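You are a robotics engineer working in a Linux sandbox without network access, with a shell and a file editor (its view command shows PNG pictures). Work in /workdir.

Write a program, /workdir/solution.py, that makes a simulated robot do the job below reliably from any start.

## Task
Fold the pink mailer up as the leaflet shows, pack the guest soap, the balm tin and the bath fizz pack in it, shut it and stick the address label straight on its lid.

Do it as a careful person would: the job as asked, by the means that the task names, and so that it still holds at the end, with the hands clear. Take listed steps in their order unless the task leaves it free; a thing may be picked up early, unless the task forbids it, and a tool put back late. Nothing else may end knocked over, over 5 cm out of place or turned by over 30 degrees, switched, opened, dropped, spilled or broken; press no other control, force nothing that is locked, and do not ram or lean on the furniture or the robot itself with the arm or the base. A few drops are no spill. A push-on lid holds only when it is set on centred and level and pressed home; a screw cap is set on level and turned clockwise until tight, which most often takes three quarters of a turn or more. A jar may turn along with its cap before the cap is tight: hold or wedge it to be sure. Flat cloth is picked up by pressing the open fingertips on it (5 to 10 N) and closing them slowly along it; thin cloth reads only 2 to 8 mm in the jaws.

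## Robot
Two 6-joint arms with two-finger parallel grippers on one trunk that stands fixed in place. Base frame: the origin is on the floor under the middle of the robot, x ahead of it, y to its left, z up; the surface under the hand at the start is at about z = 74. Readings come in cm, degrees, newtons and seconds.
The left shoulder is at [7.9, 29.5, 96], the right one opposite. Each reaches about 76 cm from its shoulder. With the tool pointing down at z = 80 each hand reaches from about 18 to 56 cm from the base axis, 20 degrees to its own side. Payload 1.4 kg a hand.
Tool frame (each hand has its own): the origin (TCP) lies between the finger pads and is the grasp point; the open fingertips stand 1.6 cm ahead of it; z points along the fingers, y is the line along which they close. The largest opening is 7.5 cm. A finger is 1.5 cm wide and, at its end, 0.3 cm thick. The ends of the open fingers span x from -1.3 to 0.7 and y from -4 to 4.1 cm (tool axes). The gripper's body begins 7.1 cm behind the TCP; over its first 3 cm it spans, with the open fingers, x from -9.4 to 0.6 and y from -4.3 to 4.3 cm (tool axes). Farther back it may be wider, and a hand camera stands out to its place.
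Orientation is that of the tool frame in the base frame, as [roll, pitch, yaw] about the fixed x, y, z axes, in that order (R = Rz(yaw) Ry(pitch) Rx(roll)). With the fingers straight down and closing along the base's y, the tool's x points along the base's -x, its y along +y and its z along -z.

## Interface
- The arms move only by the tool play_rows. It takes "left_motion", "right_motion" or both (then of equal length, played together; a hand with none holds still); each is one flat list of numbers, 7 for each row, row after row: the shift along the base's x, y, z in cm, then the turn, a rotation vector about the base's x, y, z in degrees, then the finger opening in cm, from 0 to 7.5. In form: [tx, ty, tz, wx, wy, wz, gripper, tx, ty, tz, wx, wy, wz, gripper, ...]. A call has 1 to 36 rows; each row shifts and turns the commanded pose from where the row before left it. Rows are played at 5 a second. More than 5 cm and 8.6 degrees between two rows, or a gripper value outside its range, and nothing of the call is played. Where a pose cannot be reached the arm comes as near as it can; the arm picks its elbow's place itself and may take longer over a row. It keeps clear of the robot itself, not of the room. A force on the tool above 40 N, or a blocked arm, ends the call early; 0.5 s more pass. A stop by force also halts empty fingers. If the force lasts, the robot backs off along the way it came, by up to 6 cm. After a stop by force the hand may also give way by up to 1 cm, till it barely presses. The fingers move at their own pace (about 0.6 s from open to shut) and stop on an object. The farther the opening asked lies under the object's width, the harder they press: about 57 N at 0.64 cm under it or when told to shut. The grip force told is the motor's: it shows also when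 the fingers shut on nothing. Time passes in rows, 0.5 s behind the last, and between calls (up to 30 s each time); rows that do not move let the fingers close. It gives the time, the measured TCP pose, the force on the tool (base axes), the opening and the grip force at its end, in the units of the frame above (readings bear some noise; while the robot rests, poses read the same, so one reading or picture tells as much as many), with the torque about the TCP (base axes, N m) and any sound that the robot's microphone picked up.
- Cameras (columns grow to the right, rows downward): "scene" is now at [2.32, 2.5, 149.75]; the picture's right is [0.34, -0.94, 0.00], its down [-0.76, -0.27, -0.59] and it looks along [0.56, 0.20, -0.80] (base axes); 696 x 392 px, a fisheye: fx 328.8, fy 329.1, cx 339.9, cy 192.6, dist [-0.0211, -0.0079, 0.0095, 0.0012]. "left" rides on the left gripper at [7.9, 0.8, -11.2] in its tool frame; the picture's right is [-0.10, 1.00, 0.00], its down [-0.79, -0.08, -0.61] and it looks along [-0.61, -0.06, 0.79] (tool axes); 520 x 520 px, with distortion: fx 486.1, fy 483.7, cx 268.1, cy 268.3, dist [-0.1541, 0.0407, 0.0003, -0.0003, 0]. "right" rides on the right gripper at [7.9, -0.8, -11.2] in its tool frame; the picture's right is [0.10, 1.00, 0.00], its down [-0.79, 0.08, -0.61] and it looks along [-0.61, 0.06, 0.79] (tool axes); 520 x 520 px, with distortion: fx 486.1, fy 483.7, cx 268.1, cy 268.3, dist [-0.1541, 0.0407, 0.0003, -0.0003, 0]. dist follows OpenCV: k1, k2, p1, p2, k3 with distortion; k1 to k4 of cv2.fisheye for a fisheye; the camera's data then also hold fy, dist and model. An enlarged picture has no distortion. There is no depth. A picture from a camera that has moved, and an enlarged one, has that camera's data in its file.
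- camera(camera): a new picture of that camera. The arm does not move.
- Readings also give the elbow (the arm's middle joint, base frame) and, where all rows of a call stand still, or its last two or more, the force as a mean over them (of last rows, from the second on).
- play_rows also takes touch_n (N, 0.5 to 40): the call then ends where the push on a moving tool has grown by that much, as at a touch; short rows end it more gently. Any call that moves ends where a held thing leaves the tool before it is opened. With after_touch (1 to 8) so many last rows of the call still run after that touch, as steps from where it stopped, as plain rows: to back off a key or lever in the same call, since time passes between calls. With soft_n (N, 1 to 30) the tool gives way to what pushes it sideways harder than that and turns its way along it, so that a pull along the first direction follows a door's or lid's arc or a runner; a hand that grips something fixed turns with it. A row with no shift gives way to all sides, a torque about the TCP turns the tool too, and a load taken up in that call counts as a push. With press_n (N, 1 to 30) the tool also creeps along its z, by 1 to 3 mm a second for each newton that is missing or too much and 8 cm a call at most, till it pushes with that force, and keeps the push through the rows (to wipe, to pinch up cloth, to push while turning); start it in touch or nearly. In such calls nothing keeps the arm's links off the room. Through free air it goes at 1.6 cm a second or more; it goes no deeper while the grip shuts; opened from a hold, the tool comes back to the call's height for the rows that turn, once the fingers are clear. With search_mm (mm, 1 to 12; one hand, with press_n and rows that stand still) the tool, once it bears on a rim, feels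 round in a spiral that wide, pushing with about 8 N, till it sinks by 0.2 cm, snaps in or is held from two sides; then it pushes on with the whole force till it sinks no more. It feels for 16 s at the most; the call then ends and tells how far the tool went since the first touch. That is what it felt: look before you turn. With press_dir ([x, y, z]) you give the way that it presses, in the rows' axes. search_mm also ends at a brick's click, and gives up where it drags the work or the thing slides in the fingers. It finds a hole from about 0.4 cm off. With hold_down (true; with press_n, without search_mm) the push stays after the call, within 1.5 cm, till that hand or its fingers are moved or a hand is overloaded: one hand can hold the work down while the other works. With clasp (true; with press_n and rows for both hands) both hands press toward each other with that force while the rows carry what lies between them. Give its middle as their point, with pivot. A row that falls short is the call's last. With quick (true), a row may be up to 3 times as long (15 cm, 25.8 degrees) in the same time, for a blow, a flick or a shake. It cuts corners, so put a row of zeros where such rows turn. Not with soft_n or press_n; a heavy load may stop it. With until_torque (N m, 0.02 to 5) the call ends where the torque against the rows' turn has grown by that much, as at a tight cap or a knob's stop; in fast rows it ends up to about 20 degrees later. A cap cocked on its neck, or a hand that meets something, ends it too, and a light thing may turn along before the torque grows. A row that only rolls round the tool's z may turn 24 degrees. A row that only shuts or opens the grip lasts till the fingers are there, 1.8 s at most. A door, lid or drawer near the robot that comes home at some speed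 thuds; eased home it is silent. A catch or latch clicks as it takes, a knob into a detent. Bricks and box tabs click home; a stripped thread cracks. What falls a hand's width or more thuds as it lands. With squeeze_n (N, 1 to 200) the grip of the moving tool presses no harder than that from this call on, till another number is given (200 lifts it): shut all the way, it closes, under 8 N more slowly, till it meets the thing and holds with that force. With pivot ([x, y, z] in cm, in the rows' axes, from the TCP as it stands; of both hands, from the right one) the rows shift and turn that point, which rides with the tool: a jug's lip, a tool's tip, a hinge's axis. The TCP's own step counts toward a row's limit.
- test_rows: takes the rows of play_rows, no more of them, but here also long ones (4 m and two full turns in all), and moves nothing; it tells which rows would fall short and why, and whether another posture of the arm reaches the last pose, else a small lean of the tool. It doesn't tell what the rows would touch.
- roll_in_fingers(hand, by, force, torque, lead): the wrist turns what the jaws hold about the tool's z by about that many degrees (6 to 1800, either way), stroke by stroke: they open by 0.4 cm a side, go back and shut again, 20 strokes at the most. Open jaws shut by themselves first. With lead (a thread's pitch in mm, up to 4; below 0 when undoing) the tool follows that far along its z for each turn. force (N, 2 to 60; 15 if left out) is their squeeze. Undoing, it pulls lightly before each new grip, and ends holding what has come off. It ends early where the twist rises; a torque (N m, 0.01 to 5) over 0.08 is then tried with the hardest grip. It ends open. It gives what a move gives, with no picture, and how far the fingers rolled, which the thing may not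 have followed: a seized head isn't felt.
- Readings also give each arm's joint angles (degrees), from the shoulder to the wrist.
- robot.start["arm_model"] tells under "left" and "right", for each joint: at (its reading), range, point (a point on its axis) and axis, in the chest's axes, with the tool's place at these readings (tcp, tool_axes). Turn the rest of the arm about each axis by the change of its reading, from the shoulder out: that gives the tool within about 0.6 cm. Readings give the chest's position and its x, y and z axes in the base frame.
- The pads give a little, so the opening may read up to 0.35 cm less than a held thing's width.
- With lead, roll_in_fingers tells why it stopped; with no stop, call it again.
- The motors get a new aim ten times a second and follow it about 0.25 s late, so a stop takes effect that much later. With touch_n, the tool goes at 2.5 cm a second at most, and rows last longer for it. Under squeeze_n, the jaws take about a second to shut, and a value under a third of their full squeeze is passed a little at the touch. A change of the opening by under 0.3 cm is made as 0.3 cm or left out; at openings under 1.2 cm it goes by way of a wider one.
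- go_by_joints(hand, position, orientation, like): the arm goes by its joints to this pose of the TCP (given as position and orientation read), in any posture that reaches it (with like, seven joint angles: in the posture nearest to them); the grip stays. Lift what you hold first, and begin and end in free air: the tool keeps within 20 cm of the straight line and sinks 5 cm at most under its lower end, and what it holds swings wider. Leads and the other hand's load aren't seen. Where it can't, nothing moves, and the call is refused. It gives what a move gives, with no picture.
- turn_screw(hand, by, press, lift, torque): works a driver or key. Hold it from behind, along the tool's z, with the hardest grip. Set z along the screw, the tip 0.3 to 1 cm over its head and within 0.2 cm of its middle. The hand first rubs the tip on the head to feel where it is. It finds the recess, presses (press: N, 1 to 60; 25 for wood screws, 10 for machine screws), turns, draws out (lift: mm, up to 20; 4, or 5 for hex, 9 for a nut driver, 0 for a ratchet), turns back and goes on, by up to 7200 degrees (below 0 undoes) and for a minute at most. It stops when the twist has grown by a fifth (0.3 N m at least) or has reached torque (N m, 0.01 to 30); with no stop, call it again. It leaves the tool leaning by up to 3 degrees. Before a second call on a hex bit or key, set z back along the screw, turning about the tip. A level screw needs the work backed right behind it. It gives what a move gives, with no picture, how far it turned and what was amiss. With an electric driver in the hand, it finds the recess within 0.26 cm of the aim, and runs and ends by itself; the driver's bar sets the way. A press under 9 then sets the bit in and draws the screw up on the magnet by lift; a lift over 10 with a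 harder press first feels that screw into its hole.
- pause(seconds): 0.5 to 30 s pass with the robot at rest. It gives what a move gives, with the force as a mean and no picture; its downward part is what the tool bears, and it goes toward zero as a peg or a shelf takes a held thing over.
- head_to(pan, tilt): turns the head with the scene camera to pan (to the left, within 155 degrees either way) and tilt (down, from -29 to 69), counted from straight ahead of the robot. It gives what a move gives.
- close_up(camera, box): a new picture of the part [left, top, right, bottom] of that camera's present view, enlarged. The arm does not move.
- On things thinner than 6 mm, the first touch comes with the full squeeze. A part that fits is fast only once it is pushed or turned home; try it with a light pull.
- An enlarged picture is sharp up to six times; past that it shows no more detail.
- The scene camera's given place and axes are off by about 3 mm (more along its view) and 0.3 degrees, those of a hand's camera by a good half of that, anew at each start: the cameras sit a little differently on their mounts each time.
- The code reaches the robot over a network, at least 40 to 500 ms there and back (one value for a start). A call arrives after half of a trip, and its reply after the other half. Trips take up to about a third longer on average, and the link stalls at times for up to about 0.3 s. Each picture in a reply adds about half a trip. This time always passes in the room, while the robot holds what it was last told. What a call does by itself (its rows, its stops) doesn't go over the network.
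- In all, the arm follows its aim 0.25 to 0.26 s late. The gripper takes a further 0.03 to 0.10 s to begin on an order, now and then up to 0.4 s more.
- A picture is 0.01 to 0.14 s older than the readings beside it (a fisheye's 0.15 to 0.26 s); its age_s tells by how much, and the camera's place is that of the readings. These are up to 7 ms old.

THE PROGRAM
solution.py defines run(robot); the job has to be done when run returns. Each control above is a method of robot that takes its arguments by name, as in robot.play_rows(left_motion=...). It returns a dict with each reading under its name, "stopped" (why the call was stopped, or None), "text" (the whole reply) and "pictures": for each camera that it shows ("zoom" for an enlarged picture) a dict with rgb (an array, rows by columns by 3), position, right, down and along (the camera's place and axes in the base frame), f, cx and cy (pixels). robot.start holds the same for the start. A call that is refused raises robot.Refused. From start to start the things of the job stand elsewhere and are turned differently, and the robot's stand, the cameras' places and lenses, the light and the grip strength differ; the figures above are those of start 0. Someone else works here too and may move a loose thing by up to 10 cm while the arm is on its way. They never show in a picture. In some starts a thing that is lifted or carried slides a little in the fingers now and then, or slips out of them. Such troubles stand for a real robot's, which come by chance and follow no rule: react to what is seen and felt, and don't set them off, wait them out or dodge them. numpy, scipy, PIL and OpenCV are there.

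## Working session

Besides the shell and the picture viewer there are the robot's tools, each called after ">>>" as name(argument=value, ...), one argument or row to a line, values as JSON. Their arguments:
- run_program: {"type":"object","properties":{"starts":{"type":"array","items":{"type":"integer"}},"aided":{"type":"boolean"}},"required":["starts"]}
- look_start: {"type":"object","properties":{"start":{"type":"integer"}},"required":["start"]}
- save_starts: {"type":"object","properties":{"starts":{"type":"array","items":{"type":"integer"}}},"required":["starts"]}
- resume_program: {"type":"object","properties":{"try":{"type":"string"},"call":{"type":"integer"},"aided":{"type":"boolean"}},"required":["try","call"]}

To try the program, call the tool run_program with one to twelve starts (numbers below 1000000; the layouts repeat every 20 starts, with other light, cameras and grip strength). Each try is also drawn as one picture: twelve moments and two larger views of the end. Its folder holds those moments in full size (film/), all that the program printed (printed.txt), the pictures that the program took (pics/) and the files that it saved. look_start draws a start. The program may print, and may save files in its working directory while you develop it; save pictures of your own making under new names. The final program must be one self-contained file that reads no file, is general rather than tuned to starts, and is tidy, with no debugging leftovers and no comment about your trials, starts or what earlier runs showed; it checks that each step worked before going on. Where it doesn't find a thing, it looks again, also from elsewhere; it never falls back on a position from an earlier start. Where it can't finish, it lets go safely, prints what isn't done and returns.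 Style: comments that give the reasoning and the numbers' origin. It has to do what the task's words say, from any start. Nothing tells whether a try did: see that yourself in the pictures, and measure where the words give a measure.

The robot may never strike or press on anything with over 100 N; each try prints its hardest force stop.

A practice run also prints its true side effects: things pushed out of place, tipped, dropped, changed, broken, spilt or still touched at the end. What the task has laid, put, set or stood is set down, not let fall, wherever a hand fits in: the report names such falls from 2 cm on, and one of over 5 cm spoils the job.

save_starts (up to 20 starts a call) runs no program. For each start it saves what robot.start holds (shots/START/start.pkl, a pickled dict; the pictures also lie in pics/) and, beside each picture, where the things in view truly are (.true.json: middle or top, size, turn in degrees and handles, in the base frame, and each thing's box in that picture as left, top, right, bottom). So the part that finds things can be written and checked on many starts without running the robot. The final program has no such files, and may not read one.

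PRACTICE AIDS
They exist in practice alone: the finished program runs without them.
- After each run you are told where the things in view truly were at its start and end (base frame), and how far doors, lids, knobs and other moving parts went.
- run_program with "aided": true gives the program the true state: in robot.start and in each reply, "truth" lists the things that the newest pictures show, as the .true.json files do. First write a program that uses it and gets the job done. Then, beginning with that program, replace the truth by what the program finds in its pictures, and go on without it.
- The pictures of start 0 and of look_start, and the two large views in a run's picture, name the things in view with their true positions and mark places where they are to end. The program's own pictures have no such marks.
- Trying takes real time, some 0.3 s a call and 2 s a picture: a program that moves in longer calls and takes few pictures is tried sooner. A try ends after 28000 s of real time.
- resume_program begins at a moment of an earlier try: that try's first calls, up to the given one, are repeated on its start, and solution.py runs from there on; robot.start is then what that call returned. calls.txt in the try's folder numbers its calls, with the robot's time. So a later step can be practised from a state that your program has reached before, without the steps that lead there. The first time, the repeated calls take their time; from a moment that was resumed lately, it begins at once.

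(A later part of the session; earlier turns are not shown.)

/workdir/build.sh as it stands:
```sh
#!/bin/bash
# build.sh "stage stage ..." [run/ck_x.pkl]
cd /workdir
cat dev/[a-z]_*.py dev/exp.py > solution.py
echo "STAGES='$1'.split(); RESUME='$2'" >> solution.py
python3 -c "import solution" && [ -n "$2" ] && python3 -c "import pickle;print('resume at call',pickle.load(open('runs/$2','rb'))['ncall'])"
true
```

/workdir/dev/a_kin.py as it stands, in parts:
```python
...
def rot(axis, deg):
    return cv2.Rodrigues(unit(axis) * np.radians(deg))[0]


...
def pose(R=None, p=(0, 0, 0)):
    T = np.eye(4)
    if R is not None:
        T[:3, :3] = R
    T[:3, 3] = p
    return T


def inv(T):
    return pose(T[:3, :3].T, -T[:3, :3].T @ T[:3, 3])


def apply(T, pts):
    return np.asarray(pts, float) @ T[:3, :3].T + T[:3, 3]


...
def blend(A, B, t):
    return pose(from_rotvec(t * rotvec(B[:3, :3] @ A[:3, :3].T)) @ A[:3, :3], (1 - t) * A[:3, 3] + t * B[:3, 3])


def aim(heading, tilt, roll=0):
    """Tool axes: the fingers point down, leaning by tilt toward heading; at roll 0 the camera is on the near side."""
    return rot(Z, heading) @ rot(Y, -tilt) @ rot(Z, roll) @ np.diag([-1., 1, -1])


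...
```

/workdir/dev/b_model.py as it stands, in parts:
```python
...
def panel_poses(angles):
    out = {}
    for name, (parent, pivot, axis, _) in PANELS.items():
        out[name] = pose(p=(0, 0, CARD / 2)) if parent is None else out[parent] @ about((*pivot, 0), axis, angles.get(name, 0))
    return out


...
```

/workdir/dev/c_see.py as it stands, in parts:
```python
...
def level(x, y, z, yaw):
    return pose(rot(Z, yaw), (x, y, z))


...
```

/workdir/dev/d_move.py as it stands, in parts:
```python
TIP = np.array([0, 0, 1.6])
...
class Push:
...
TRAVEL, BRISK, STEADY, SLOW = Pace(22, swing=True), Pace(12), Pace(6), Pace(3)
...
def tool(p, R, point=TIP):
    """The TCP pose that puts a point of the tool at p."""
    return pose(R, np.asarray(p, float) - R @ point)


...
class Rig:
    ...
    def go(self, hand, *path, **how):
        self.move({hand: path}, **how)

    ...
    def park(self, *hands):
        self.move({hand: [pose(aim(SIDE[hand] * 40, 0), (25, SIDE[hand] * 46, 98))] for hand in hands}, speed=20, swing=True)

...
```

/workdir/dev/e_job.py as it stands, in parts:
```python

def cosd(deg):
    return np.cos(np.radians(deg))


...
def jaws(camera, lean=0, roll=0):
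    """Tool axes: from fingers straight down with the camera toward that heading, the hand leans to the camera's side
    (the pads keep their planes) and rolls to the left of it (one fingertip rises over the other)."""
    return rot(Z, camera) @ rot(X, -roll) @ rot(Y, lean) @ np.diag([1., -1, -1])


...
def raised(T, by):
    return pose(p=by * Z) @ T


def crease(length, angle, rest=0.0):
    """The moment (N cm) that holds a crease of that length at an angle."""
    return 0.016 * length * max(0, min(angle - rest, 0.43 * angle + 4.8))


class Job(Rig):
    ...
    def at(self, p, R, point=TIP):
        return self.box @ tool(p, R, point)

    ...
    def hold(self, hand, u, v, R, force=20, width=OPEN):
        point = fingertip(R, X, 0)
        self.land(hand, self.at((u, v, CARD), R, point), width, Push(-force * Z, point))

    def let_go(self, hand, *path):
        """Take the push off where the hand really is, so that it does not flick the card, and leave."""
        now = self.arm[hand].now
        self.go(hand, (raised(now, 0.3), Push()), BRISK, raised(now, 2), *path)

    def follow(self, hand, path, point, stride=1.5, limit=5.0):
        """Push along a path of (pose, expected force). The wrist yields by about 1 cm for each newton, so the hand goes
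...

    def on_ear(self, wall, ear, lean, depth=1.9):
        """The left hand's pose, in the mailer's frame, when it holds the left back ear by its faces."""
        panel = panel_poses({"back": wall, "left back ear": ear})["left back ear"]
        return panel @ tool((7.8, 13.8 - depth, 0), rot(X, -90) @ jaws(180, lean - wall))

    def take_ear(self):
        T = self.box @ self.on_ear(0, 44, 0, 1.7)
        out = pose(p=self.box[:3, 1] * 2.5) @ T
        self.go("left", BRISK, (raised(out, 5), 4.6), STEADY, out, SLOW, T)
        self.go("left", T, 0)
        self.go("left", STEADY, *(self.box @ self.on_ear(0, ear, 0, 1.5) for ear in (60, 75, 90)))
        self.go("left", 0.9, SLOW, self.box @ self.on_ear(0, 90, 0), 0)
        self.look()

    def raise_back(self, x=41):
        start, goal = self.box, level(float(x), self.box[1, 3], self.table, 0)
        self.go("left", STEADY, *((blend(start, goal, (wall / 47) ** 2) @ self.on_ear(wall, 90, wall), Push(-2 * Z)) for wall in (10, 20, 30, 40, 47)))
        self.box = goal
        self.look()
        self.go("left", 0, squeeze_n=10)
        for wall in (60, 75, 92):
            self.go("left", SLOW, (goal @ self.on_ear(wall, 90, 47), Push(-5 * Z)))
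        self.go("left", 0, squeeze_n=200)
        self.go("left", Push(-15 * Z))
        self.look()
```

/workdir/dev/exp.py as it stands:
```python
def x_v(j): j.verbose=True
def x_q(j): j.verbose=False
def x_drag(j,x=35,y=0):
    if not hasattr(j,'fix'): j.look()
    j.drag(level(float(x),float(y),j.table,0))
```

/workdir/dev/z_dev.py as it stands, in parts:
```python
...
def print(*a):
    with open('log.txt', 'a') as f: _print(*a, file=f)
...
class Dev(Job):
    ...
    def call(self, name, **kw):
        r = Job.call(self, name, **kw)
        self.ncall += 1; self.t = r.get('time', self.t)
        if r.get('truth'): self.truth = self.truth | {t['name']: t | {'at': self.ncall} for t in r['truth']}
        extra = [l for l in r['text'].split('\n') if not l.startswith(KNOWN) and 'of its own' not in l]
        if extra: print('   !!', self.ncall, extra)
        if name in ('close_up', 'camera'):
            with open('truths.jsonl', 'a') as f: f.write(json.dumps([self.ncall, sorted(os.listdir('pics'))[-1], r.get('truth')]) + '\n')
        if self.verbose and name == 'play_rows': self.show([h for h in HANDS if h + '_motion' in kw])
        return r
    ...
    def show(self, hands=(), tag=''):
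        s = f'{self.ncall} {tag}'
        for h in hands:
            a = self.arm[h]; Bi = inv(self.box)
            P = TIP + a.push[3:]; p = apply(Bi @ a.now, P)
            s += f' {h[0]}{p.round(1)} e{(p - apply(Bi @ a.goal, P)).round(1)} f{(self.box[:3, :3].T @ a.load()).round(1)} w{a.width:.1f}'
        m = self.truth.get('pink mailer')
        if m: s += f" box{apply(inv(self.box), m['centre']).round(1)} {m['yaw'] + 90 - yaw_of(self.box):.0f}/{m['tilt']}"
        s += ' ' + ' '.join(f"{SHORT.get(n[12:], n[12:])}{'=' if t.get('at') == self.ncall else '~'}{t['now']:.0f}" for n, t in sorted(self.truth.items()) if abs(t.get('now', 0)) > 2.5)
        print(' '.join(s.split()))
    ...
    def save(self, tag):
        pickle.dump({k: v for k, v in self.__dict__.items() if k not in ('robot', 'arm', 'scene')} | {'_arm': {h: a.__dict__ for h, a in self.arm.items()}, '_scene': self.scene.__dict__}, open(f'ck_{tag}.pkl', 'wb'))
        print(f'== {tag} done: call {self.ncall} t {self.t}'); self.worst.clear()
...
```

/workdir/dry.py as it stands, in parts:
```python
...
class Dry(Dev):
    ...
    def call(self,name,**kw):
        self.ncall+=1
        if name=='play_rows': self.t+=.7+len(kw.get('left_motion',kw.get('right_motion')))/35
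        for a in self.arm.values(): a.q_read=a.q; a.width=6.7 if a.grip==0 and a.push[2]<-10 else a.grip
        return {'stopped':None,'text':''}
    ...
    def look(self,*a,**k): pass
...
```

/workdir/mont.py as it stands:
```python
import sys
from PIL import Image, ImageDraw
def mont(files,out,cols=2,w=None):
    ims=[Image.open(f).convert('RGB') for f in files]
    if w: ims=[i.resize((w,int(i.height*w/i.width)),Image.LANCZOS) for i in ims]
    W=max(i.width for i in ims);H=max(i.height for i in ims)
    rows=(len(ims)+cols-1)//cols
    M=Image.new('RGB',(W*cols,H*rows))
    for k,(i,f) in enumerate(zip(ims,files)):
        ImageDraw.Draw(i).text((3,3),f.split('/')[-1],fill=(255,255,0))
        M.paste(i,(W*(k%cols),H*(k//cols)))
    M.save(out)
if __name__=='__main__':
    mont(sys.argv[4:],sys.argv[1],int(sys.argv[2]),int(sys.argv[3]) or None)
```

View /workdir/pics/m.png

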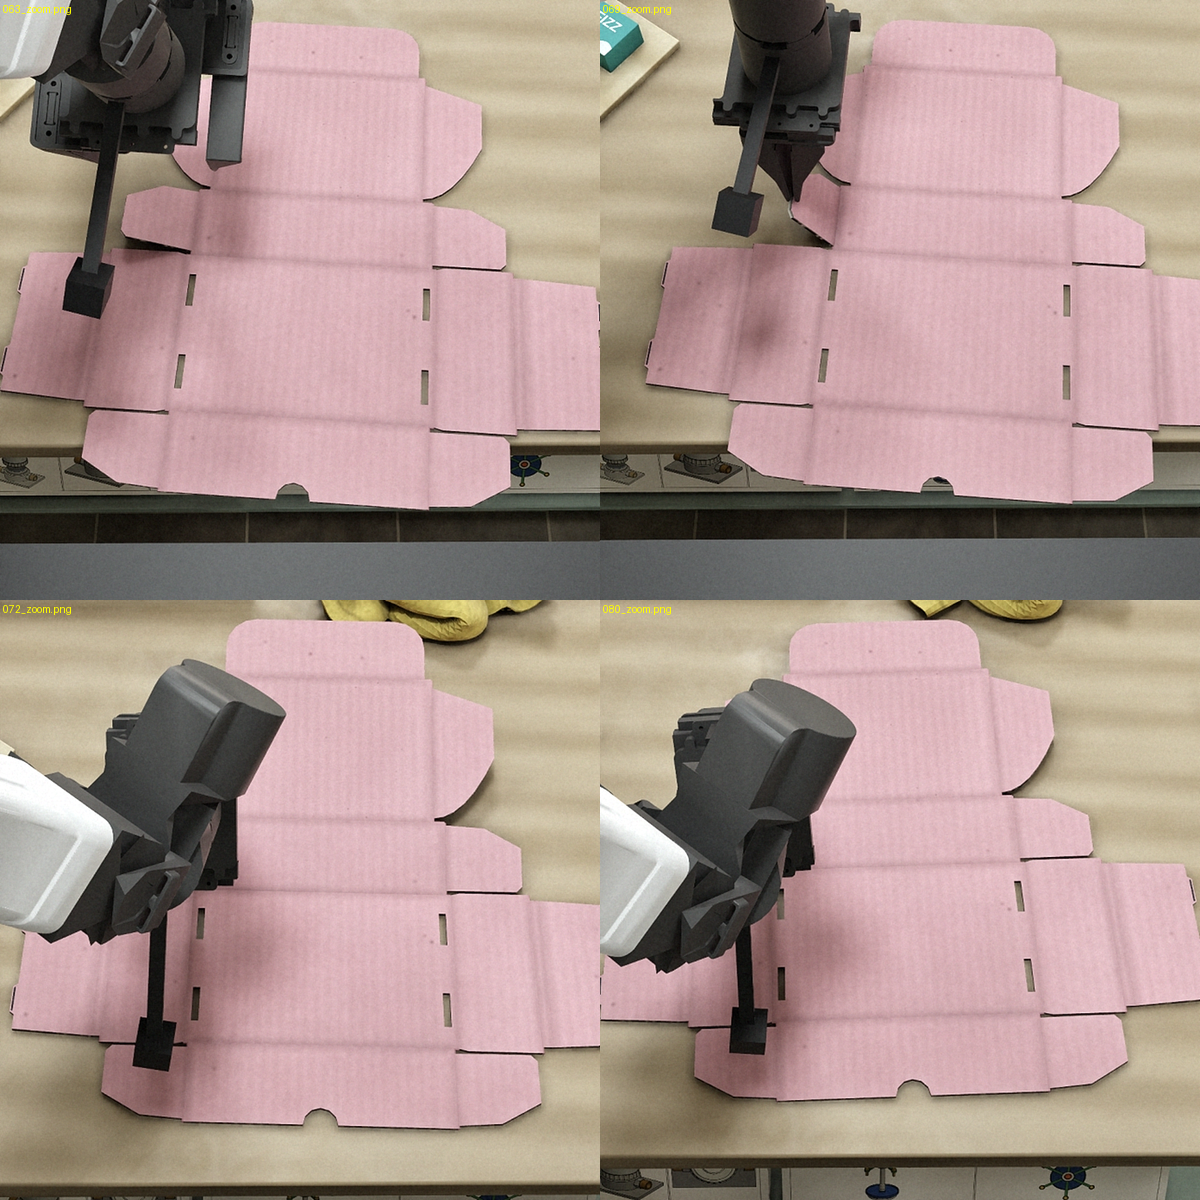

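```bash
cd /workdir && python3 - <<'EOF'
s=open('dev/e_job.py').read()
i=s.index('    def take_ear')
s=s[:i]+'''    def take_ear(self):
        self.hold("right", 0, -3, jaws(-100, 35), 16, 0)
        T = self.box @ self.on_ear(0, 44, 0, 1.8)
        out = pose(p=self.box[:3, 1] * 2.5) @ T
        self.go("left", BRISK, (raised(out, 5), 4.6), STEADY, out, SLOW, T)
        self.go("left", T, 0, squeeze_n=12)
        self.go("left", STEADY, *(self.box @ self.on_ear(0, ear, 0, 1.6) for ear in (60, 75, 90)))
        self.go("left", 1.3, SLOW, self.box @ pose(p=(0, -0.5, 0)) @ self.on_ear(0, 90, 0), (self.box @ self.on_ear(0, 90, 0), 0), 0)
        self.look()

    def raise_back(self, x=41):
        path = []
        for wall in range(0, 69, 4):
            T = self.box @ self.on_ear(wall, 90, wall * 25 / 68)
            spoke = apply(T, TIP) - apply(self.box, (5.65, 8.48, 0))
            path.append((T, np.cross(spoke, self.box[:3, 1]) * (crease(17.2, wall) + 4) / (spoke @ spoke)))
        self.follow("left", path, TIP)
        self.go("left", (0, Push(-5 * Z)), squeeze_n=200)
        self.let_go("right", self.at((0, -12, 9), jaws(-100, 30)))
        self.park("right")
        self.look()
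        self.box = level(float(x), self.box[1, 3], self.table, 0)
        self.go("left", STEADY, (self.box @ self.on_ear(91, 90, 48), Push(-3 * Z)))
        self.go("left", Push(-15 * Z))
        self.look()
'''
s=s.replace("depth=1.9","depth=2.2")
open('dev/e_job.py','w').write(s)
EOF
python3 dry.py "x_drag:31.5:0 lift_ear take_ear raise_back" 33.3 1.5 -5; ./build.sh "take_ear raise_back" 035_start11/ck_lift_ear.pkl
```

```text
(33.3, 1.5, -5.0) x_drag:31.5:0 t=23 
   lift_ear t=35 cmd trunk=4.0[9]@10
   take_ear t=53 
   raise_back t=69 hands=1.4[11, 11]@21 cmd hands=1.2[11, 11]@21 cmd trunk=2.2[9]@19 trunk=3.9[9]@19
resume at call 44
```

```bash
cd /workdir && sed -i 's/jaws(-100, 35), 16/jaws(-90, 42), 16/; s/wall \* 25 \/ 68/wall * 23 \/ 68/' dev/e_job.py && python3 dry.py "x_drag:31.5:0 lift_ear take_ear raise_back" 33.3 1.5 -5; ./build.sh "take_ear raise_back" 035_start11/ck_lift_ear.pkl
```

```text
(33.3, 1.5, -5.0) x_drag:31.5:0 t=23 
   lift_ear t=35 cmd trunk=4.0[9]@10
   take_ear t=53 
   raise_back t=69 cmd trunk=2.6[9]@19 trunk=4.3[9]@19
resume at call 44
```

>>> resume_program(
  try="035_start11",
  call=44,
  aided=true,
)

```text
start 11: the program ran to its end; ended at 150 s after 21 calls; force stops 0; side effects: gift box left back ear is still touched; picture: runs/036_start11/film.png
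truly, at the start (base frame, cm): pink mailer middle [33.3, 1.5, 74.1], turned -95.0 degrees; guest soap middle [45.3, 34.4, 75.9], turned -127.0 degrees; pink mailer inside top [33.7, 1.5, 74.3], turned -95.0 degrees; balm tin middle [51.6, 29.7, 75.8], turned -127.0 degrees; bath fizz pack middle [57.8, 25.0, 76.0], turned -127.0 degrees; address label middle [50.7, -42.9, 81.5], turned -78.0 degrees; pink mailer right outer wall middle [32.3, -9.9, 74.1], turned to -0.0 degrees (shut 90.0, open 0.0); pink mailer right wall top middle [32.1, -12.9, 74.1], turned to 0.0 degrees (shut 90.0, open 0.0); pink mailer right inner wall middle [31.8, -15.8, 74.1], turned to 0.0 degrees (shut 90.0, open 0.0); pink mailer right front ear middle [24.2, -8.7, 74.1], turned to -0.0 degrees (shut 90.0, open 0.0); pink mailer right back ear middle [40.5, -10.1, 74.1], turned to 0.0 degrees (shut 90.0, open 0.0); pink mailer front wall middle [25.1, 2.3, 74.1], turned to -0.0 degrees (shut 90.0, open 0.0); pink mailer back wall middle [41.6, 0.8, 74.1], turned to -0.0 degrees (shut 90.0, open 0.0); pink mailer right lid wing middle [49.0, -9.5, 74.1], turned to 0.0 degrees (shut 90.0, open 0.0); pink mailer lid middle [49.7, 0.1, 74.1], turned to -0.0 degrees (shut 90.0, open 0.0); pink mailer left outer wall middle [34.3, 13.0, 74.1], turned to -0.0 degrees (shut 90.0, open 0.0)
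truly, at the end (base frame, cm): pink mailer middle [38.5, -0.9, 74.2], turned -91.0 degrees; guest soap middle [45.3, 34.4, 75.9], turned -127.0 degrees; pink mailer inside top [38.9, -0.9, 74.3], turned -91.0 degrees; bath fizz pack middle [57.8, 25.0, 76.0], turned -127.0 degrees; address label middle [50.7, -42.9, 81.5], turned -78.0 degrees; pink mailer left outer wall middle [38.7, 10.6, 74.2], turned to 0.0 degrees (shut 90.0, open 0.0); pink mailer left wall top middle [38.7, 13.6, 74.2], turned to 0.0 degrees (shut 90.0, open 0.0); pink mailer back wall middle [46.5, -1.0, 75.4], turned to 27.3 degrees (shut 90.0, open 0.0); pink mailer left lid wing middle [54.0, 8.5, 79.1], turned to 0.2 degrees (shut 90.0, open 0.0); pink mailer left inner wall middle [38.8, 16.5, 74.2], turned to 0.0 degrees (shut 90.0, open 0.0); pink mailer lid middle [53.7, -1.1, 79.1], turned to -0.2 degrees (shut 90.0, open 0.0); pink mailer left front ear middle [30.5, 10.2, 74.2], turned to 0.0 degrees (shut 90.0, open 0.0); pink mailer front wall middle [30.2, -0.7, 74.2], turned to 0.0 degrees (shut 90.0, open 0.0); pink mailer tuck flap middle [60.6, -1.2, 82.6], turned to -0.0 degrees (shut 90.0, open 0.0); pink mailer right back ear middle [46.2, -12.0, 75.3], turned to 0.1 degrees (shut 90.0, open 0.0); pink mailer right lid wing middle [53.7, -10.7, 79.1], turned to 0.1 degrees (shut 90.0, open 0.0)
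truly, parts that move: pink mailer right outer wall turns from 90 (shut) to 0 (open) degrees: -0 at the start, -0 to 0.1 on the way, 0.1 at the end; pink mailer right wall top turns from 90 (shut) to 0 (open) degrees: 0 at the start, 0 to 0 on the way, -0 at the end; pink mailer right inner wall turns from 90 (shut) to 0 (open) degrees: 0 at the start, 0 to 0 on the way, -0 at the end; pink mailer right front ear turns from 90 (shut) to 0 (open) degrees: -0 at the start, -0 to 0.1 on the way, 0.1 at the end; pink mailer right back ear turns from 90 (shut) to 0 (open) degrees: 0 at the start, 0 to 0.1 on the way, 0.1 at the end; pink mailer front wall turns from 90 (shut) to 0 (open) degrees: -0 at the start, -0 to -0 on the way, 0 at the end; pink mailer back wall turns from 90 (shut) to 0 (open) degrees: -0 at the start, -0 to 27.3 on the way, 27.3 at the end; pink mailer right lid wing turns from 90 (shut) to 0 (open) degrees: 0 at the start, 0 to 0.1 on the way, 0.1 at the end
```

```bash
cd /workdir && ./L 3 3 400
```

```text
runs/036_start11
45 r[-0.5 -3. 0.1] e[-0.5 0. -0.1] f[ 0.4 -1.1 -14.4] w0.0 box[0.7 0.2 0.1] 0/0 LBe=20
46 l[ 7.8 11.1 2.7] e[-0. 0.1 0.1] f[ 0.1 -0.9 -1. ] w4.6 box[0.7 0.2 0.1] 0/0 LBe=26
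47 l[ 7.9 11.4 2.3] e[ 0.1 0.4 -0.3] f[-0. -0.8 0.7] w0.2 box[0.7 0.2 0.1] -1/0 LBe=45
48 l[7.8 9. 3.5] e[-0. 0.5 -0.4] f[-0.3 -0.7 1.5] w0.2 box[0.7 0.2 0.1] -1/0 LBe=91
49 l[8.1 8.9 3.6] e[0.3 0.5 0.4] f[-0.3 -1. -1.3] w0.2 box[0.7 0.2 0.1] -1/0 LBe=92
50 snap look 073 box[0.7 0.2 0.1] -1/0 LBe=92
== take_ear done: call 50 t 130.9
51 l[6.9 8.6 3.9] e[0.5 0.2 0.1] f[-2.7 -0.4 -0. ] w0.2 box[ 0.5 -0.3 0.1] 0/0 B=9 LBe=90
52 l[5.7 8.7 4.1] e[0.4 0.2 0.2] f[-3.2 -0.6 -1.1] w0.3 box[-0. -0.4 0.2] 3/0 B=14 LBe=90
53 l[4.7 8.7 4.1] e[0.6 0.2 0.6] f[-3.7 -0.9 -3.4] w0.3 box[-0.3 -0.5 0.1] 3/0 B=21 LBe=89
54 l[4.4 8.7 4.1] e[0.8 0.2 0.8] f[-4.3 -1.1 -4.6] w0.3 box[-0.3 -0.5 0.1] 4/0 B=24 LBe=88
55 l[4.3 8.7 4.1] e[0.7 0.2 0.8] f[-5.2 -1. -5.1] w0.3 box[-0.3 -0.5 0.1] 4/0 B=25 LBe=89
56 l[4.2 8.6 4.1] e[0.6 0.2 0.8] f[-6.4 -0.6 -5. ] w0.3 box[-0.3 -0.5 0.1] 4/0 B=25 LBe=88
57 l[4.2 8.6 4. ] e[0.6 0.2 0.8] f[-7. -0.7 -5.8] w0.3 box[-0.3 -0.5 0.1] 4/0 B=25 LBe=89
58 l[4.1 8.6 4. ] e[0.6 0.1 0.7] f[-7.2 -0.6 -6.2] w0.3 box[-0.3 -0.5 0.1] 4/0 B=25 LBe=89
59 l[4.5 8.7 4.2] e[1. 0.3 0.9] f[-0.6 -1. -6. ] w0.2 box[-0.3 -0.5 0.1] 4/0 B=25 LBe=89
60 r[ 0.1 -11.8 9.5] e[0.1 0.2 0.5] f[ 0.4 0.3 -1.6] w0.0 box[-0.4 -0.5 0.1] 3/0 B=25 LBe=89
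61 r[ -3.2 -47.6 22.1] e[-0.1 0. -0.3] f[ 0.2 -0.1 2.3] w0.0 box[-0.5 -0.5 0.1] 3/0 B=25 LBe=89
62 snap look 087 box[-0.5 -0.5 0.1] 3/0 B=25 LBe=89
63 l[3.5 7.2 4.2] e[ 1. -1.3 2. ] f[ 3.6 -0.4 -7.5] w0.2 box[-2.5 -2. 0.2] -1/0 B=27 LBe=87
64 l[3.1 7.2 3.7] e[ 0.6 -1.2 1.4] f[ 4.3 -0.7 -18.8] w0.2 box[-2.5 -2. 0.2] -1/0 B=27 LBe=87
65 snap look 091 box[-2.5 -2. 0.2] -1/0 B=27 LBe=87
== raise_back done: call 65 t 150.1
```

View /workdir/pics/m.png

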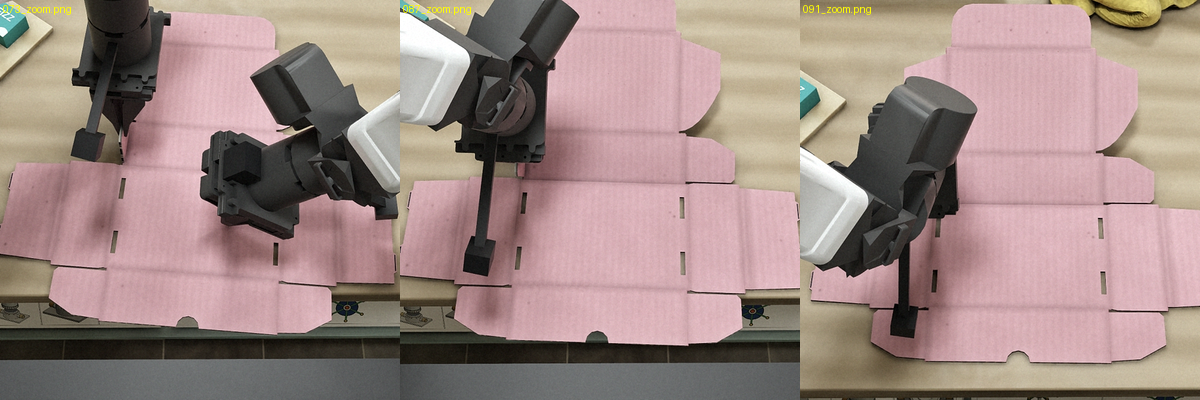

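```bash
cd /workdir && ls runs/036_start11 runs/036_start11/film runs/036_start11/pics | tr '\n' ' '; tail -22 runs/036_start11/calls.txt | cut -c1-150; python3 mont.py pics/m.png 3 400 $(ls runs/036_start11/pics/*left*.png | sort -V | sed -n '5p;10p;$p')
```

```text
runs/036_start11: calls.txt ck_raise_back.pkl ck_take_ear.pkl film film.png log.txt pics printed.txt solution.py truths.jsonl  runs/036_start11/film: 00_96s.png 01_102s.png 02_102s.png 03_109s.png 04_116s.png 05_125s.png 06_125s.png 07_132s.png 08_142s.png 09_150s.png 10_150s.png 11_150s.png  runs/036_start11/pics: 065_zoom.json 065_zoom.png 073_zoom.json 073_zoom.png 087_zoom.json 087_zoom.png 091_zoom.json 091_zoom.png 44 108.7 s close_up
45 116.4 s play_rows
46 121.1 s play_rows
47 125.4 s play_rows
48 128.0 s play_rows
49 130.9 s play_rows
50 130.9 s close_up
51 132.2 s play_rows
52 133.1 s play_rows
53 134.1 s play_rows
54 134.8 s play_rows
55 135.6 s play_rows
56 136.4 s play_rows
57 137.1 s play_rows
58 137.9 s play_rows
59 139.1 s play_rows
60 141.7 s play_rows
61 146.8 s play_rows
62 146.9 s close_up
63 148.9 s play_rows
64 150.1 s play_rows
65 150.2 s close_upls: cannot access 'runs/036_start11/pics/*left*.png': No such file or directory
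Traceback (most recent call last):
  File "/workdir/mont.py", line 14, in <module>
    mont(sys.argv[4:],sys.argv[1],int(sys.argv[2]),int(sys.argv[3]) or None)
    ~~~~^^^^^^^^^^^^^^^^^^^^^^^^^^^^^^^^^^^^^^^^^^^^^^^^^^^^^^^^^^^^^^^^^^^^
  File "/workdir/mont.py", line 6, in mont
    W=max(i.width for i in ims);H=max(i.height for i in ims)
ValueError: max() iterable argument is empty
```

```bash
cd /workdir && python3 -c "
from PIL import Image
i=Image.open('runs/036_start11/film.png');print(i.size, Image.open('runs/036_start11/film/08_142s.png').size)
w,h=i.size; i.crop((0,int(h*.6),w,h)).resize((1100,int(1100*h*.4/w))).save('pics/m.png')"
```

```text
(1280, 1000) (640, 400)
```

View /workdir/pics/m.png

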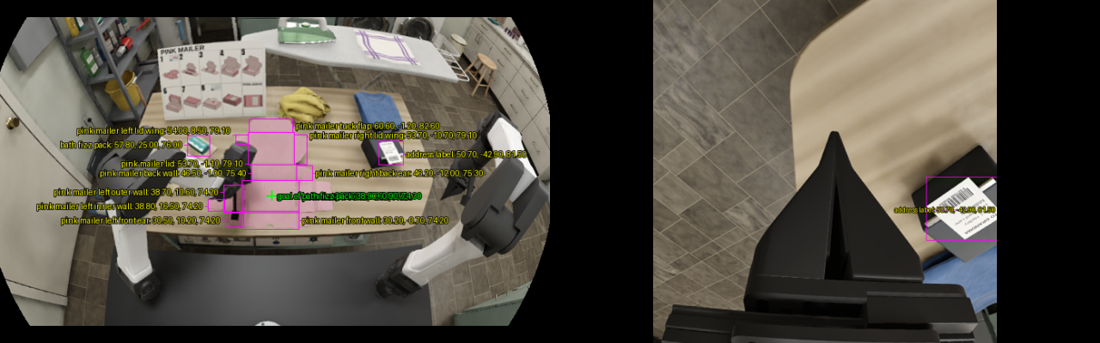

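```bash
cd /workdir && cat >> dev/exp.py <<'EOF'
def x_peek(j,hand='right',u=3,v=8,z=3,head=80,tilt=30,dist=28):
    R=aim(float(head),float(tilt),0)
    j.go(hand,TRAVEL,tool(apply(j.box,(float(u),float(v),float(z))),R,np.array([7.9,0,-11.2])+float(dist)*np.array([-.61,0,.79])),rest=2)
    j.call('camera',camera=hand)
def x_cam(j,hand): j.call('camera',camera=hand)
EOF
./build.sh "x_cam:left x_peek:right:3:8:5:80:22:30" 036_start11/ck_raise_back.pkl;  python3 dry.py "x_peek:right:3:8:5:80:22:30" 38 -1 0
```

```text
resume at call 65
(38.0, -1.0, 0.0) x_peek:right:3:8:5:80:22:30 t=9 
```

>>> resume_program(
  try="036_start11",
  call=65,
)

```text
start 11: the program ran to its end; ended at 156 s after 3 calls; force stops 0; side effects: gift box left back ear is still touched; picture: runs/037_start11/film.png
truly, at the start (base frame, cm): pink mailer middle [33.3, 1.5, 74.1], turned -95.0 degrees; guest soap middle [45.3, 34.4, 75.9], turned -127.0 degrees; pink mailer inside top [33.7, 1.5, 74.3], turned -95.0 degrees; balm tin middle [51.6, 29.7, 75.8], turned -127.0 degrees; bath fizz pack middle [57.8, 25.0, 76.0], turned -127.0 degrees; address label middle [50.7, -42.9, 81.5], turned -78.0 degrees; pink mailer right outer wall middle [32.3, -9.9, 74.1], turned to -0.0 degrees (shut 90.0, open 0.0); pink mailer right wall top middle [32.1, -12.9, 74.1], turned to 0.0 degrees (shut 90.0, open 0.0); pink mailer right inner wall middle [31.8, -15.8, 74.1], turned to 0.0 degrees (shut 90.0, open 0.0); pink mailer right front ear middle [24.2, -8.7, 74.1], turned to -0.0 degrees (shut 90.0, open 0.0); pink mailer right back ear middle [40.5, -10.1, 74.1], turned to 0.0 degrees (shut 90.0, open 0.0); pink mailer front wall middle [25.1, 2.3, 74.1], turned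 to -0.0 degrees (shut 90.0, open 0.0); pink mailer back wall middle [41.6, 0.8, 74.1], turned to -0.0 degrees (shut 90.0, open 0.0); pink mailer right lid wing middle [49.0, -9.5, 74.1], turned to 0.0 degrees (shut 90.0, open 0.0); pink mailer lid middle [49.7, 0.1, 74.1], turned to -0.0 degrees (shut 90.0, open 0.0); pink mailer left outer wall middle [34.3, 13.0, 74.1], turned to -0.0 degrees (shut 90.0, open 0.0)
truly, at the end (base frame, cm): pink mailer middle [38.5, -0.9, 74.2], turned -91.0 degrees; pink mailer inside top [38.9, -0.9, 74.3], turned -91.0 degrees; balm tin middle [51.6, 29.7, 75.8], turned -127.0 degrees; bath fizz pack middle [57.8, 25.0, 76.0], turned -127.0 degrees; pink mailer left back ear middle [45.4, 7.6, 77.5], turned to 87.1 degrees (shut 90.0, open 0.0); pink mailer left outer wall middle [38.7, 10.6, 74.2], turned to 0.0 degrees (shut 90.0, open 0.0); pink mailer left wall top middle [38.7, 13.6, 74.2], turned to 0.0 degrees (shut 90.0, open 0.0); pink mailer back wall middle [46.5, -1.0, 75.4], turned to 27.2 degrees (shut 90.0, open 0.0); pink mailer left lid wing middle [54.0, 8.5, 79.1], turned to 0.2 degrees (shut 90.0, open 0.0); pink mailer left inner wall middle [38.7, 16.5, 74.2], turned to 0.0 degrees (shut 90.0, open 0.0); pink mailer lid middle [53.8, -1.1, 79.1], turned to -0.2 degrees (shut 90.0, open 0.0); pink mailer right outer wall middle [38.3, -12.4, 74.2], turned to -0.0 degrees (shut 90.0, open 0.0); pink mailer right back ear middle [46.2, -12.0, 75.3], turned to 0.1 degrees (shut 90.0, open 0.0); pink mailer left front ear middle [30.5, 10.2, 74.2], turned to 0.0 degrees (shut 90.0, open 0.0); pink mailer right wall top middle [38.3, -15.4, 74.2], turned to 0.0 degrees (shut 90.0, open 0.0); pink mailer right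 front ear middle [30.2, -11.7, 74.2], turned to 0.1 degrees (shut 90.0, open 0.0)
truly, parts that move: pink mailer right outer wall turns from 90 (shut) to 0 (open) degrees: -0 at the start, -0 to 0.1 on the way, -0 at the end; pink mailer right wall top turns from 90 (shut) to 0 (open) degrees: 0 at the start, 0 to 0 on the way, 0 at the end; pink mailer right inner wall turns from 90 (shut) to 0 (open) degrees: 0 at the start, 0 to 0 on the way, -0 at the end; pink mailer right front ear turns from 90 (shut) to 0 (open) degrees: -0 at the start, -0 to 0.1 on the way, 0.1 at the end; pink mailer right back ear turns from 90 (shut) to 0 (open) degrees: 0 at the start, 0 to 0.1 on the way, 0.1 at the end; pink mailer front wall turns from 90 (shut) to 0 (open) degrees: -0 at the start, -0 to -0 on the way, 0 at the end; pink mailer back wall turns from 90 (shut) to 0 (open) degrees: -0 at the start, -0 to 27.3 on the way, 27.2 at the end; pink mailer right lid wing turns from 90 (shut) to 0 (open) degrees: 0 at the start, 0 to 0 on the way, 0 at the end
```

```bash
cd /workdir && ./L 2 2 520
```

```text
runs/037_start11
== x_cam_left done: call 66 t 150.1
67 r[ 0.8 -5.5 11.2] e[-0. 0. -0.] f[-0.1 -0.2 0.7] w0.0 box[ 0.5 -0.4 0.2] 0/0 B~27 LBe~87
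== x_peek_right_3_8_5_80_22_30 done: call 68 t 155.8
```

View /workdir/pics/m.png

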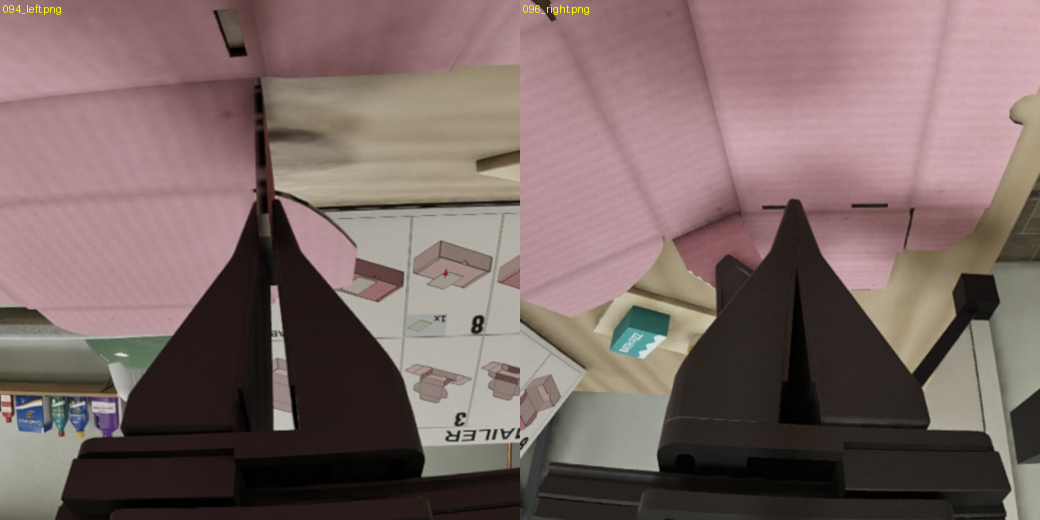

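```bash
cd /workdir && python3 - <<'EOF'
s=open('dev/e_job.py').read()
i=s.index('    def raise_back')
s=s[:i]+'''    def raise_back(self, x=41):
        arm = self.arm["left"]
        self.let_go("right", self.at((0, -12, 9), jaws(-100, 30)))
        self.park("right")
        start, self.box = self.box, level(float(x), self.box[1, 3], self.table, 0)
        grip = inv(start @ self.on_ear(0, 90, 0)) @ arm.now
        self.go("left", STEADY, *(raised(blend(start, self.box, (wall / 48) ** 2) @ self.on_ear(wall, 90, wall) @ grip, 0.4) for wall in (0, 10, 20, 30, 40, 48)), squeeze_n=200)
        self.look()
        self.go("left", Push((-2.5, 0, -8)), squeeze_n=20)
        for wall in (65, 80, 93):
            self.go("left", SLOW, self.box @ self.on_ear(wall, 90, 48))
        self.go("left", 0, Push(-15 * Z), squeeze_n=200)
        self.look()
        self.call("camera", camera="left")
'''
open('dev/e_job.py','w').write(s)
s=open('dev/z_dev.py').read()
s=s.replace("w{a.width:.1f}'","w{a.width:.1f}/{self.last[h + \"_gripper_force\"]:.0f}'").replace("self.ncall += 1; self.t","self.last = {k: v for k, v in r.items() if 'gripper' in k}; self.ncall += 1; self.t")
open('dev/z_dev.py','w').write(s)
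EOF
python3 dry.py "x_drag:31.5:0 lift_ear take_ear raise_back" 33.3 1.5 -5; ./build.sh "raise_back" 036_start11/ck_take_ear.pkl
```

```text
(33.3, 1.5, -5.0) x_drag:31.5:0 t=23 
   lift_ear t=35 cmd trunk=4.0[9]@10
   take_ear t=53 
   raise_back t=71 cmd trunk=3.8[9]@24
resume at call 50
```

>>> resume_program(
  try="036_start11",
  call=50,
  aided=true,
)

```text
start 11: the program ran to its end; ended at 149 s after 11 calls; force stops 0; side effects: gift box left back ear is still touched; picture: runs/038_start11/film.png
truly, at the start (base frame, cm): pink mailer middle [33.3, 1.5, 74.1], turned -95.0 degrees; guest soap middle [45.3, 34.4, 75.9], turned -127.0 degrees; pink mailer inside top [33.7, 1.5, 74.3], turned -95.0 degrees; balm tin middle [51.6, 29.7, 75.8], turned -127.0 degrees; bath fizz pack middle [57.8, 25.0, 76.0], turned -127.0 degrees; address label middle [50.7, -42.9, 81.5], turned -78.0 degrees; pink mailer right outer wall middle [32.3, -9.9, 74.1], turned to -0.0 degrees (shut 90.0, open 0.0); pink mailer right wall top middle [32.1, -12.9, 74.1], turned to 0.0 degrees (shut 90.0, open 0.0); pink mailer right inner wall middle [31.8, -15.8, 74.1], turned to 0.0 degrees (shut 90.0, open 0.0); pink mailer right front ear middle [24.2, -8.7, 74.1], turned to -0.0 degrees (shut 90.0, open 0.0); pink mailer right back ear middle [40.5, -10.1, 74.1], turned to 0.0 degrees (shut 90.0, open 0.0); pink mailer front wall middle [25.1, 2.3, 74.1], turned to -0.0 degrees (shut 90.0, open 0.0); pink mailer back wall middle [41.6, 0.8, 74.1], turned to -0.0 degrees (shut 90.0, open 0.0); pink mailer right lid wing middle [49.0, -9.5, 74.1], turned to 0.0 degrees (shut 90.0, open 0.0); pink mailer lid middle [49.7, 0.1, 74.1], turned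 to -0.0 degrees (shut 90.0, open 0.0); pink mailer left outer wall middle [34.3, 13.0, 74.1], turned to -0.0 degrees (shut 90.0, open 0.0)
truly, at the end (base frame, cm): pink mailer middle [38.8, 0.4, 74.2], turned -90.0 degrees; pink mailer inside top [39.2, 0.4, 74.3], turned -90.0 degrees; balm tin middle [51.6, 29.7, 75.8], turned -127.0 degrees; bath fizz pack middle [57.8, 25.0, 76.0], turned -127.0 degrees; address label middle [50.7, -42.9, 81.5], turned -78.0 degrees; pink mailer left back ear middle [44.9, 8.9, 77.6], turned to 88.8 degrees (shut 90.0, open 0.0); pink mailer left outer wall middle [38.8, 11.9, 74.2], turned to 0.0 degrees (shut 90.0, open 0.0); pink mailer left wall top middle [38.8, 14.9, 74.2], turned to 0.0 degrees (shut 90.0, open 0.0); pink mailer back wall middle [46.6, 0.4, 75.8], turned to 37.5 degrees (shut 90.0, open 0.0); pink mailer left lid wing middle [53.1, 10.0, 80.8], turned to 0.2 degrees (shut 90.0, open 0.0); pink mailer left inner wall middle [38.8, 17.8, 74.2], turned to 0.0 degrees (shut 90.0, open 0.0); pink mailer lid middle [53.0, 0.4, 80.7], turned to -0.3 degrees (shut 90.0, open 0.0); pink mailer left front ear middle [30.6, 11.3, 74.2], turned to 0.0 degrees (shut 90.0, open 0.0); pink mailer front wall middle [30.5, 0.4, 74.2], turned to 0.0 degrees (shut 90.0, open 0.0); pink mailer tuck flap middle [59.2, 0.4, 85.4], turned to -0.0 degrees (shut 90.0, open 0.0); pink mailer right back ear middle [46.5, -10.6, 75.7], turned to 0.1 degrees (shut 90.0, open 0.0)
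truly, parts that move: pink mailer right outer wall turns from 90 (shut) to 0 (open) degrees: -0 at the start, -0 to 0.1 on the way, 0.1 at the end; pink mailer right wall top turns from 90 (shut) to 0 (open) degrees: 0 at the start, 0 to 0 on the way, -0 at the end; pink mailer right inner wall turns from 90 (shut) to 0 (open) degrees: 0 at the start, 0 to 0 on the way, -0 at the end; pink mailer right front ear turns from 90 (shut) to 0 (open) degrees: -0 at the start, -0 to 0.1 on the way, 0.1 at the end; pink mailer right back ear turns from 90 (shut) to 0 (open) degrees: 0 at the start, 0 to 0.1 on the way, 0.1 at the end; pink mailer front wall turns from 90 (shut) to 0 (open) degrees: -0 at the start, -0 to -0 on the way, 0 at the end; pink mailer back wall turns from 90 (shut) to 0 (open) degrees: -0 at the start, -0 to 37.5 on the way, 37.5 at the end; pink mailer right lid wing turns from 90 (shut) to 0 (open) degrees: 0 at the start, 0 to 0 on the way, 0 at the end
```

```bash
cd /workdir && ./L 3 3 400
```

```text
runs/038_start11
51 r[ 0.3 -11.8 9.1] e[0.3 0.2 0.1] f[-0.2 -0. -0.7] w0.0/42 box[ 0.5 -0.3 0.1] 0/0 LBe=91
52 r[ -3.1 -47.6 22.2] e[-0. 0. -0.2] f[ 0.1 -0.2 1. ] w0.0/42 box[ 0.5 -0.3 0.2] 0/0 LBe=91
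53 l[4. 8.4 4.5] e[-0.4 -0.2 0.1] f[ 3. -0.3 -1.9] w0.2/56 box[-1.4 -0.6 0.2] -1/0 B=33 LBe=90
54 snap look 081 box[-1.4 -0.6 0.2] -1/0 B=33 LBe=90
55 l[5.5 8.6 4.1] e[-0.7 -0.3 -0.2] f[ 0.3 0.1 -9.6] w0.2/24 box[ 0.5 -0.4 0.1] 0/0 B=33 LBe=90
56 l[4.3 8.4 4.1] e[ 0.6 -0. 0.7] f[-5.2 0. -5. ] w0.2/24 box[-0.3 -0.6 0.1] 1/0 B=34 LBe=88
57 l[4. 8.4 4. ] e[ 1.1 -0.1 1.2] f[-4.2 -0.5 -8.3] w0.2/24 box[-0.3 -0.6 0.1] 1/0 B=36 LBe=88
58 l[3.9 8.3 4. ] e[ 1.5 -0.1 1.9] f[ -1.8 -1.6 -11.5] w0.2/24 box[-0.3 -0.6 0.1] 1/0 B=38 LBe=89
59 l[3.8 8.3 3.8] e[ 1.4 -0.1 1.7] f[ 1.1 -1.7 -17.7] w0.2/55 box[-0.3 -0.6 0.2] 1/0 B=38 LBe=89
60 snap look 087 box[-0.3 -0.6 0.2] 1/0 B=38 LBe=89
== raise_back done: call 61 t 149.0
```

View /workdir/pics/m.png

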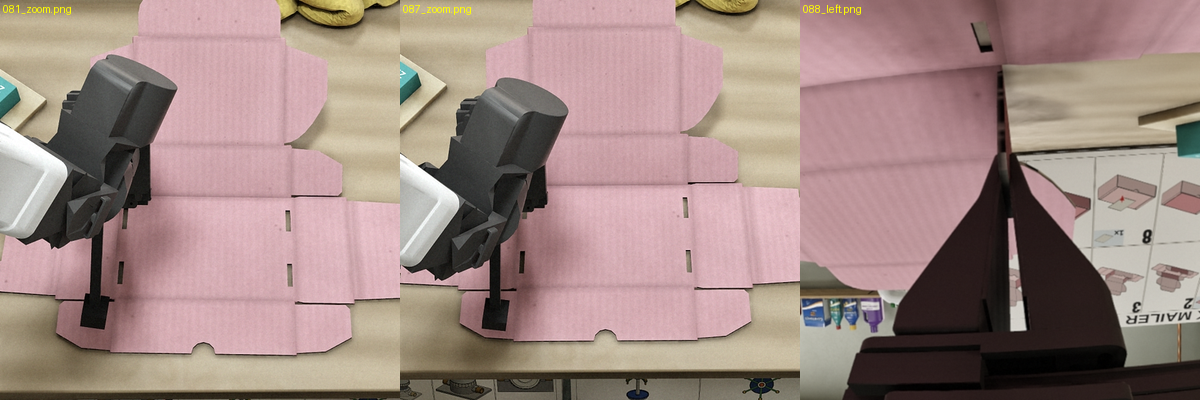

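```bash
cd /workdir && python3 - <<'EOF'
s=open('dev/e_job.py').read()
i=s.index('    def on_ear')
s=s[:i]+'''    def on_ear(self, wall, ear, lean, out=0.0):
        """The left hand's pose, in the mailer's frame, when it holds the left back ear by its faces."""
        panel = panel_poses({"back": wall, "left back ear": ear})["left back ear"]
        return panel @ tool((7.4, 12.8 + out, 0), rot(X, -90) @ jaws(180, lean - wall), PAD)

    def take_ear(self):
        self.hold("right", 0, -3, jaws(-90, 42), 18, 0)
        T = self.box @ self.on_ear(0, 44, 0, 0.4)
        out = pose(p=self.box[:3, 1] * 2.5) @ T
        self.go("left", BRISK, (raised(out, 5), 4.6), STEADY, out, SLOW, T)
        self.go("left", T, 0, squeeze_n=10)
        self.go("left", STEADY, *(self.box @ self.on_ear(0, ear, 0, 0.4) for ear in (60, 75, 90)))
        self.go("left", 1.3, SLOW, self.box @ pose(p=(0, -0.8, -0.3)) @ self.on_ear(0, 90, 0), (self.box @ self.on_ear(0, 90, 0), 0), 0)

    def raise_back(self, x=41):
        path = []
        for wall in range(0, 69, 4):
            T = raised(self.box @ self.on_ear(wall, 90, wall * 23 / 68), 0.2)
            spoke = apply(T, PAD) - apply(self.box, (5.65, 8.48, 0))
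            path.append((T, np.cross(spoke, self.box[:3, 1]) * (crease(17.2, wall) + 4) / (spoke @ spoke)))
        self.follow("left", path, PAD)
        self.go("left", Push(-5 * Z, PAD), squeeze_n=200)
        self.let_go("right", self.at((0, -12, 9), jaws(-100, 30)))
        self.park("right")
        self.look()
        self.box = level(float(x), self.box[1, 3], self.table, 0)
        self.go("left", STEADY, (self.box @ self.on_ear(91, 90, 48), Push((1.5, 0, -4), PAD)))
        self.go("left", Push(-15 * Z, PAD))
        self.look()
        self.call("camera", camera="left")
'''
s=s.replace("def cosd","PAD = np.array([-0.5, 0, 0.3])\n\n\ndef cosd")
open('dev/e_job.py','w').write(s)
EOF
python3 dry.py "x_drag:31.5:0 lift_ear take_ear raise_back" 33.3 1.5 -5; ./build.sh "take_ear raise_back" 035_start11/ck_lift_ear.pkl
```

```text
(33.3, 1.5, -5.0) x_drag:31.5:0 t=23 
   lift_ear t=35 cmd trunk=4.0[9]@10
   take_ear t=53 
   raise_back t=70 cmd trunk=1.7[9]@20 trunk=3.0[9]@21 table=1.1[9]@24
resume at call 44
```

>>> resume_program(
  try="035_start11",
  call=44,
  aided=true,
)

```text
start 11: the program ran to its end; ended at 151 s after 22 calls; force stops 0; side effects: gift box left back ear is still touched; picture: runs/039_start11/film.png
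truly, at the start (base frame, cm): pink mailer middle [33.3, 1.5, 74.1], turned -95.0 degrees; guest soap middle [45.3, 34.4, 75.9], turned -127.0 degrees; pink mailer inside top [33.7, 1.5, 74.3], turned -95.0 degrees; balm tin middle [51.6, 29.7, 75.8], turned -127.0 degrees; bath fizz pack middle [57.8, 25.0, 76.0], turned -127.0 degrees; address label middle [50.7, -42.9, 81.5], turned -78.0 degrees; pink mailer right outer wall middle [32.3, -9.9, 74.1], turned to -0.0 degrees (shut 90.0, open 0.0); pink mailer right wall top middle [32.1, -12.9, 74.1], turned to 0.0 degrees (shut 90.0, open 0.0); pink mailer right inner wall middle [31.8, -15.8, 74.1], turned to 0.0 degrees (shut 90.0, open 0.0); pink mailer right front ear middle [24.2, -8.7, 74.1], turned to -0.0 degrees (shut 90.0, open 0.0); pink mailer right back ear middle [40.5, -10.1, 74.1], turned to 0.0 degrees (shut 90.0, open 0.0); pink mailer front wall middle [25.1, 2.3, 74.1], turned to -0.0 degrees (shut 90.0, open 0.0); pink mailer back wall middle [41.6, 0.8, 74.1], turned to -0.0 degrees (shut 90.0, open 0.0); pink mailer right lid wing middle [49.0, -9.5, 74.1], turned to 0.0 degrees (shut 90.0, open 0.0); pink mailer lid middle [49.7, 0.1, 74.1], turned to -0.0 degrees (shut 90.0, open 0.0); pink mailer left outer wall middle [34.3, 13.0, 74.1], turned to -0.0 degrees (shut 90.0, open 0.0)
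truly, at the end (base frame, cm): pink mailer middle [41.9, -1.8, 74.2], turned -87.0 degrees; pink mailer inside top [42.3, -1.8, 74.3], turned -87.0 degrees; bath fizz pack middle [57.8, 25.0, 76.0], turned -127.0 degrees; address label middle [50.7, -42.9, 81.5], turned -78.0 degrees; pink mailer left back ear middle [46.7, 7.2, 77.7], turned to 83.9 degrees (shut 90.0, open 0.0); pink mailer left outer wall middle [41.2, 9.6, 74.2], turned to 0.0 degrees (shut 90.0, open 0.0); pink mailer left wall top middle [41.0, 12.6, 74.2], turned to -0.0 degrees (shut 90.0, open 0.0); pink mailer left inner wall middle [40.8, 15.6, 74.2], turned to -0.0 degrees (shut 90.0, open 0.0); pink mailer back wall middle [49.2, -1.4, 76.2], turned to 50.1 degrees (shut 90.0, open 0.0); pink mailer left lid wing middle [53.9, 8.5, 82.5], turned to 0.2 degrees (shut 90.0, open 0.0); pink mailer left front ear middle [33.0, 8.6, 74.2], turned to 0.1 degrees (shut 90.0, open 0.0); pink mailer lid middle [54.4, -1.1, 82.4], turned to -0.1 degrees (shut 90.0, open 0.0); pink mailer front wall middle [33.6, -2.3, 74.2], turned to 0.0 degrees (shut 90.0, open 0.0); pink mailer tuck flap middle [59.4, -0.8, 88.4], turned to -0.0 degrees (shut 90.0, open 0.0); pink mailer right back ear middle [49.8, -12.3, 76.1], turned to 0.1 degrees (shut 90.0, open 0.0); pink mailer right outer wall middle [42.5, -13.3, 74.2], turned to 0.0 degrees (shut 90.0, open 0.0)
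truly, parts that move: pink mailer right outer wall turns from 90 (shut) to 0 (open) degrees: -0 at the start, -0 to -0 on the way, 0 at the end; pink mailer right wall top turns from 90 (shut) to 0 (open) degrees: 0 at the start, 0 to 0 on the way, -0 at the end; pink mailer right inner wall turns from 90 (shut) to 0 (open) degrees: 0 at the start, 0 to 0 on the way, -0 at the end; pink mailer right front ear turns from 90 (shut) to 0 (open) degrees: -0 at the start, -0 to -0 on the way, 0 at the end; pink mailer right back ear turns from 90 (shut) to 0 (open) degrees: 0 at the start, 0 to 0.1 on the way, 0.1 at the end; pink mailer front wall turns from 90 (shut) to 0 (open) degrees: -0 at the start, -0 to -0 on the way, 0 at the end; pink mailer back wall turns from 90 (shut) to 0 (open) degrees: -0 at the start, -0 to 50.1 on the way, 50.1 at the end; pink mailer right lid wing turns from 90 (shut) to 0 (open) degrees: 0 at the start, 0 to 0 on the way, 0 at the end
```

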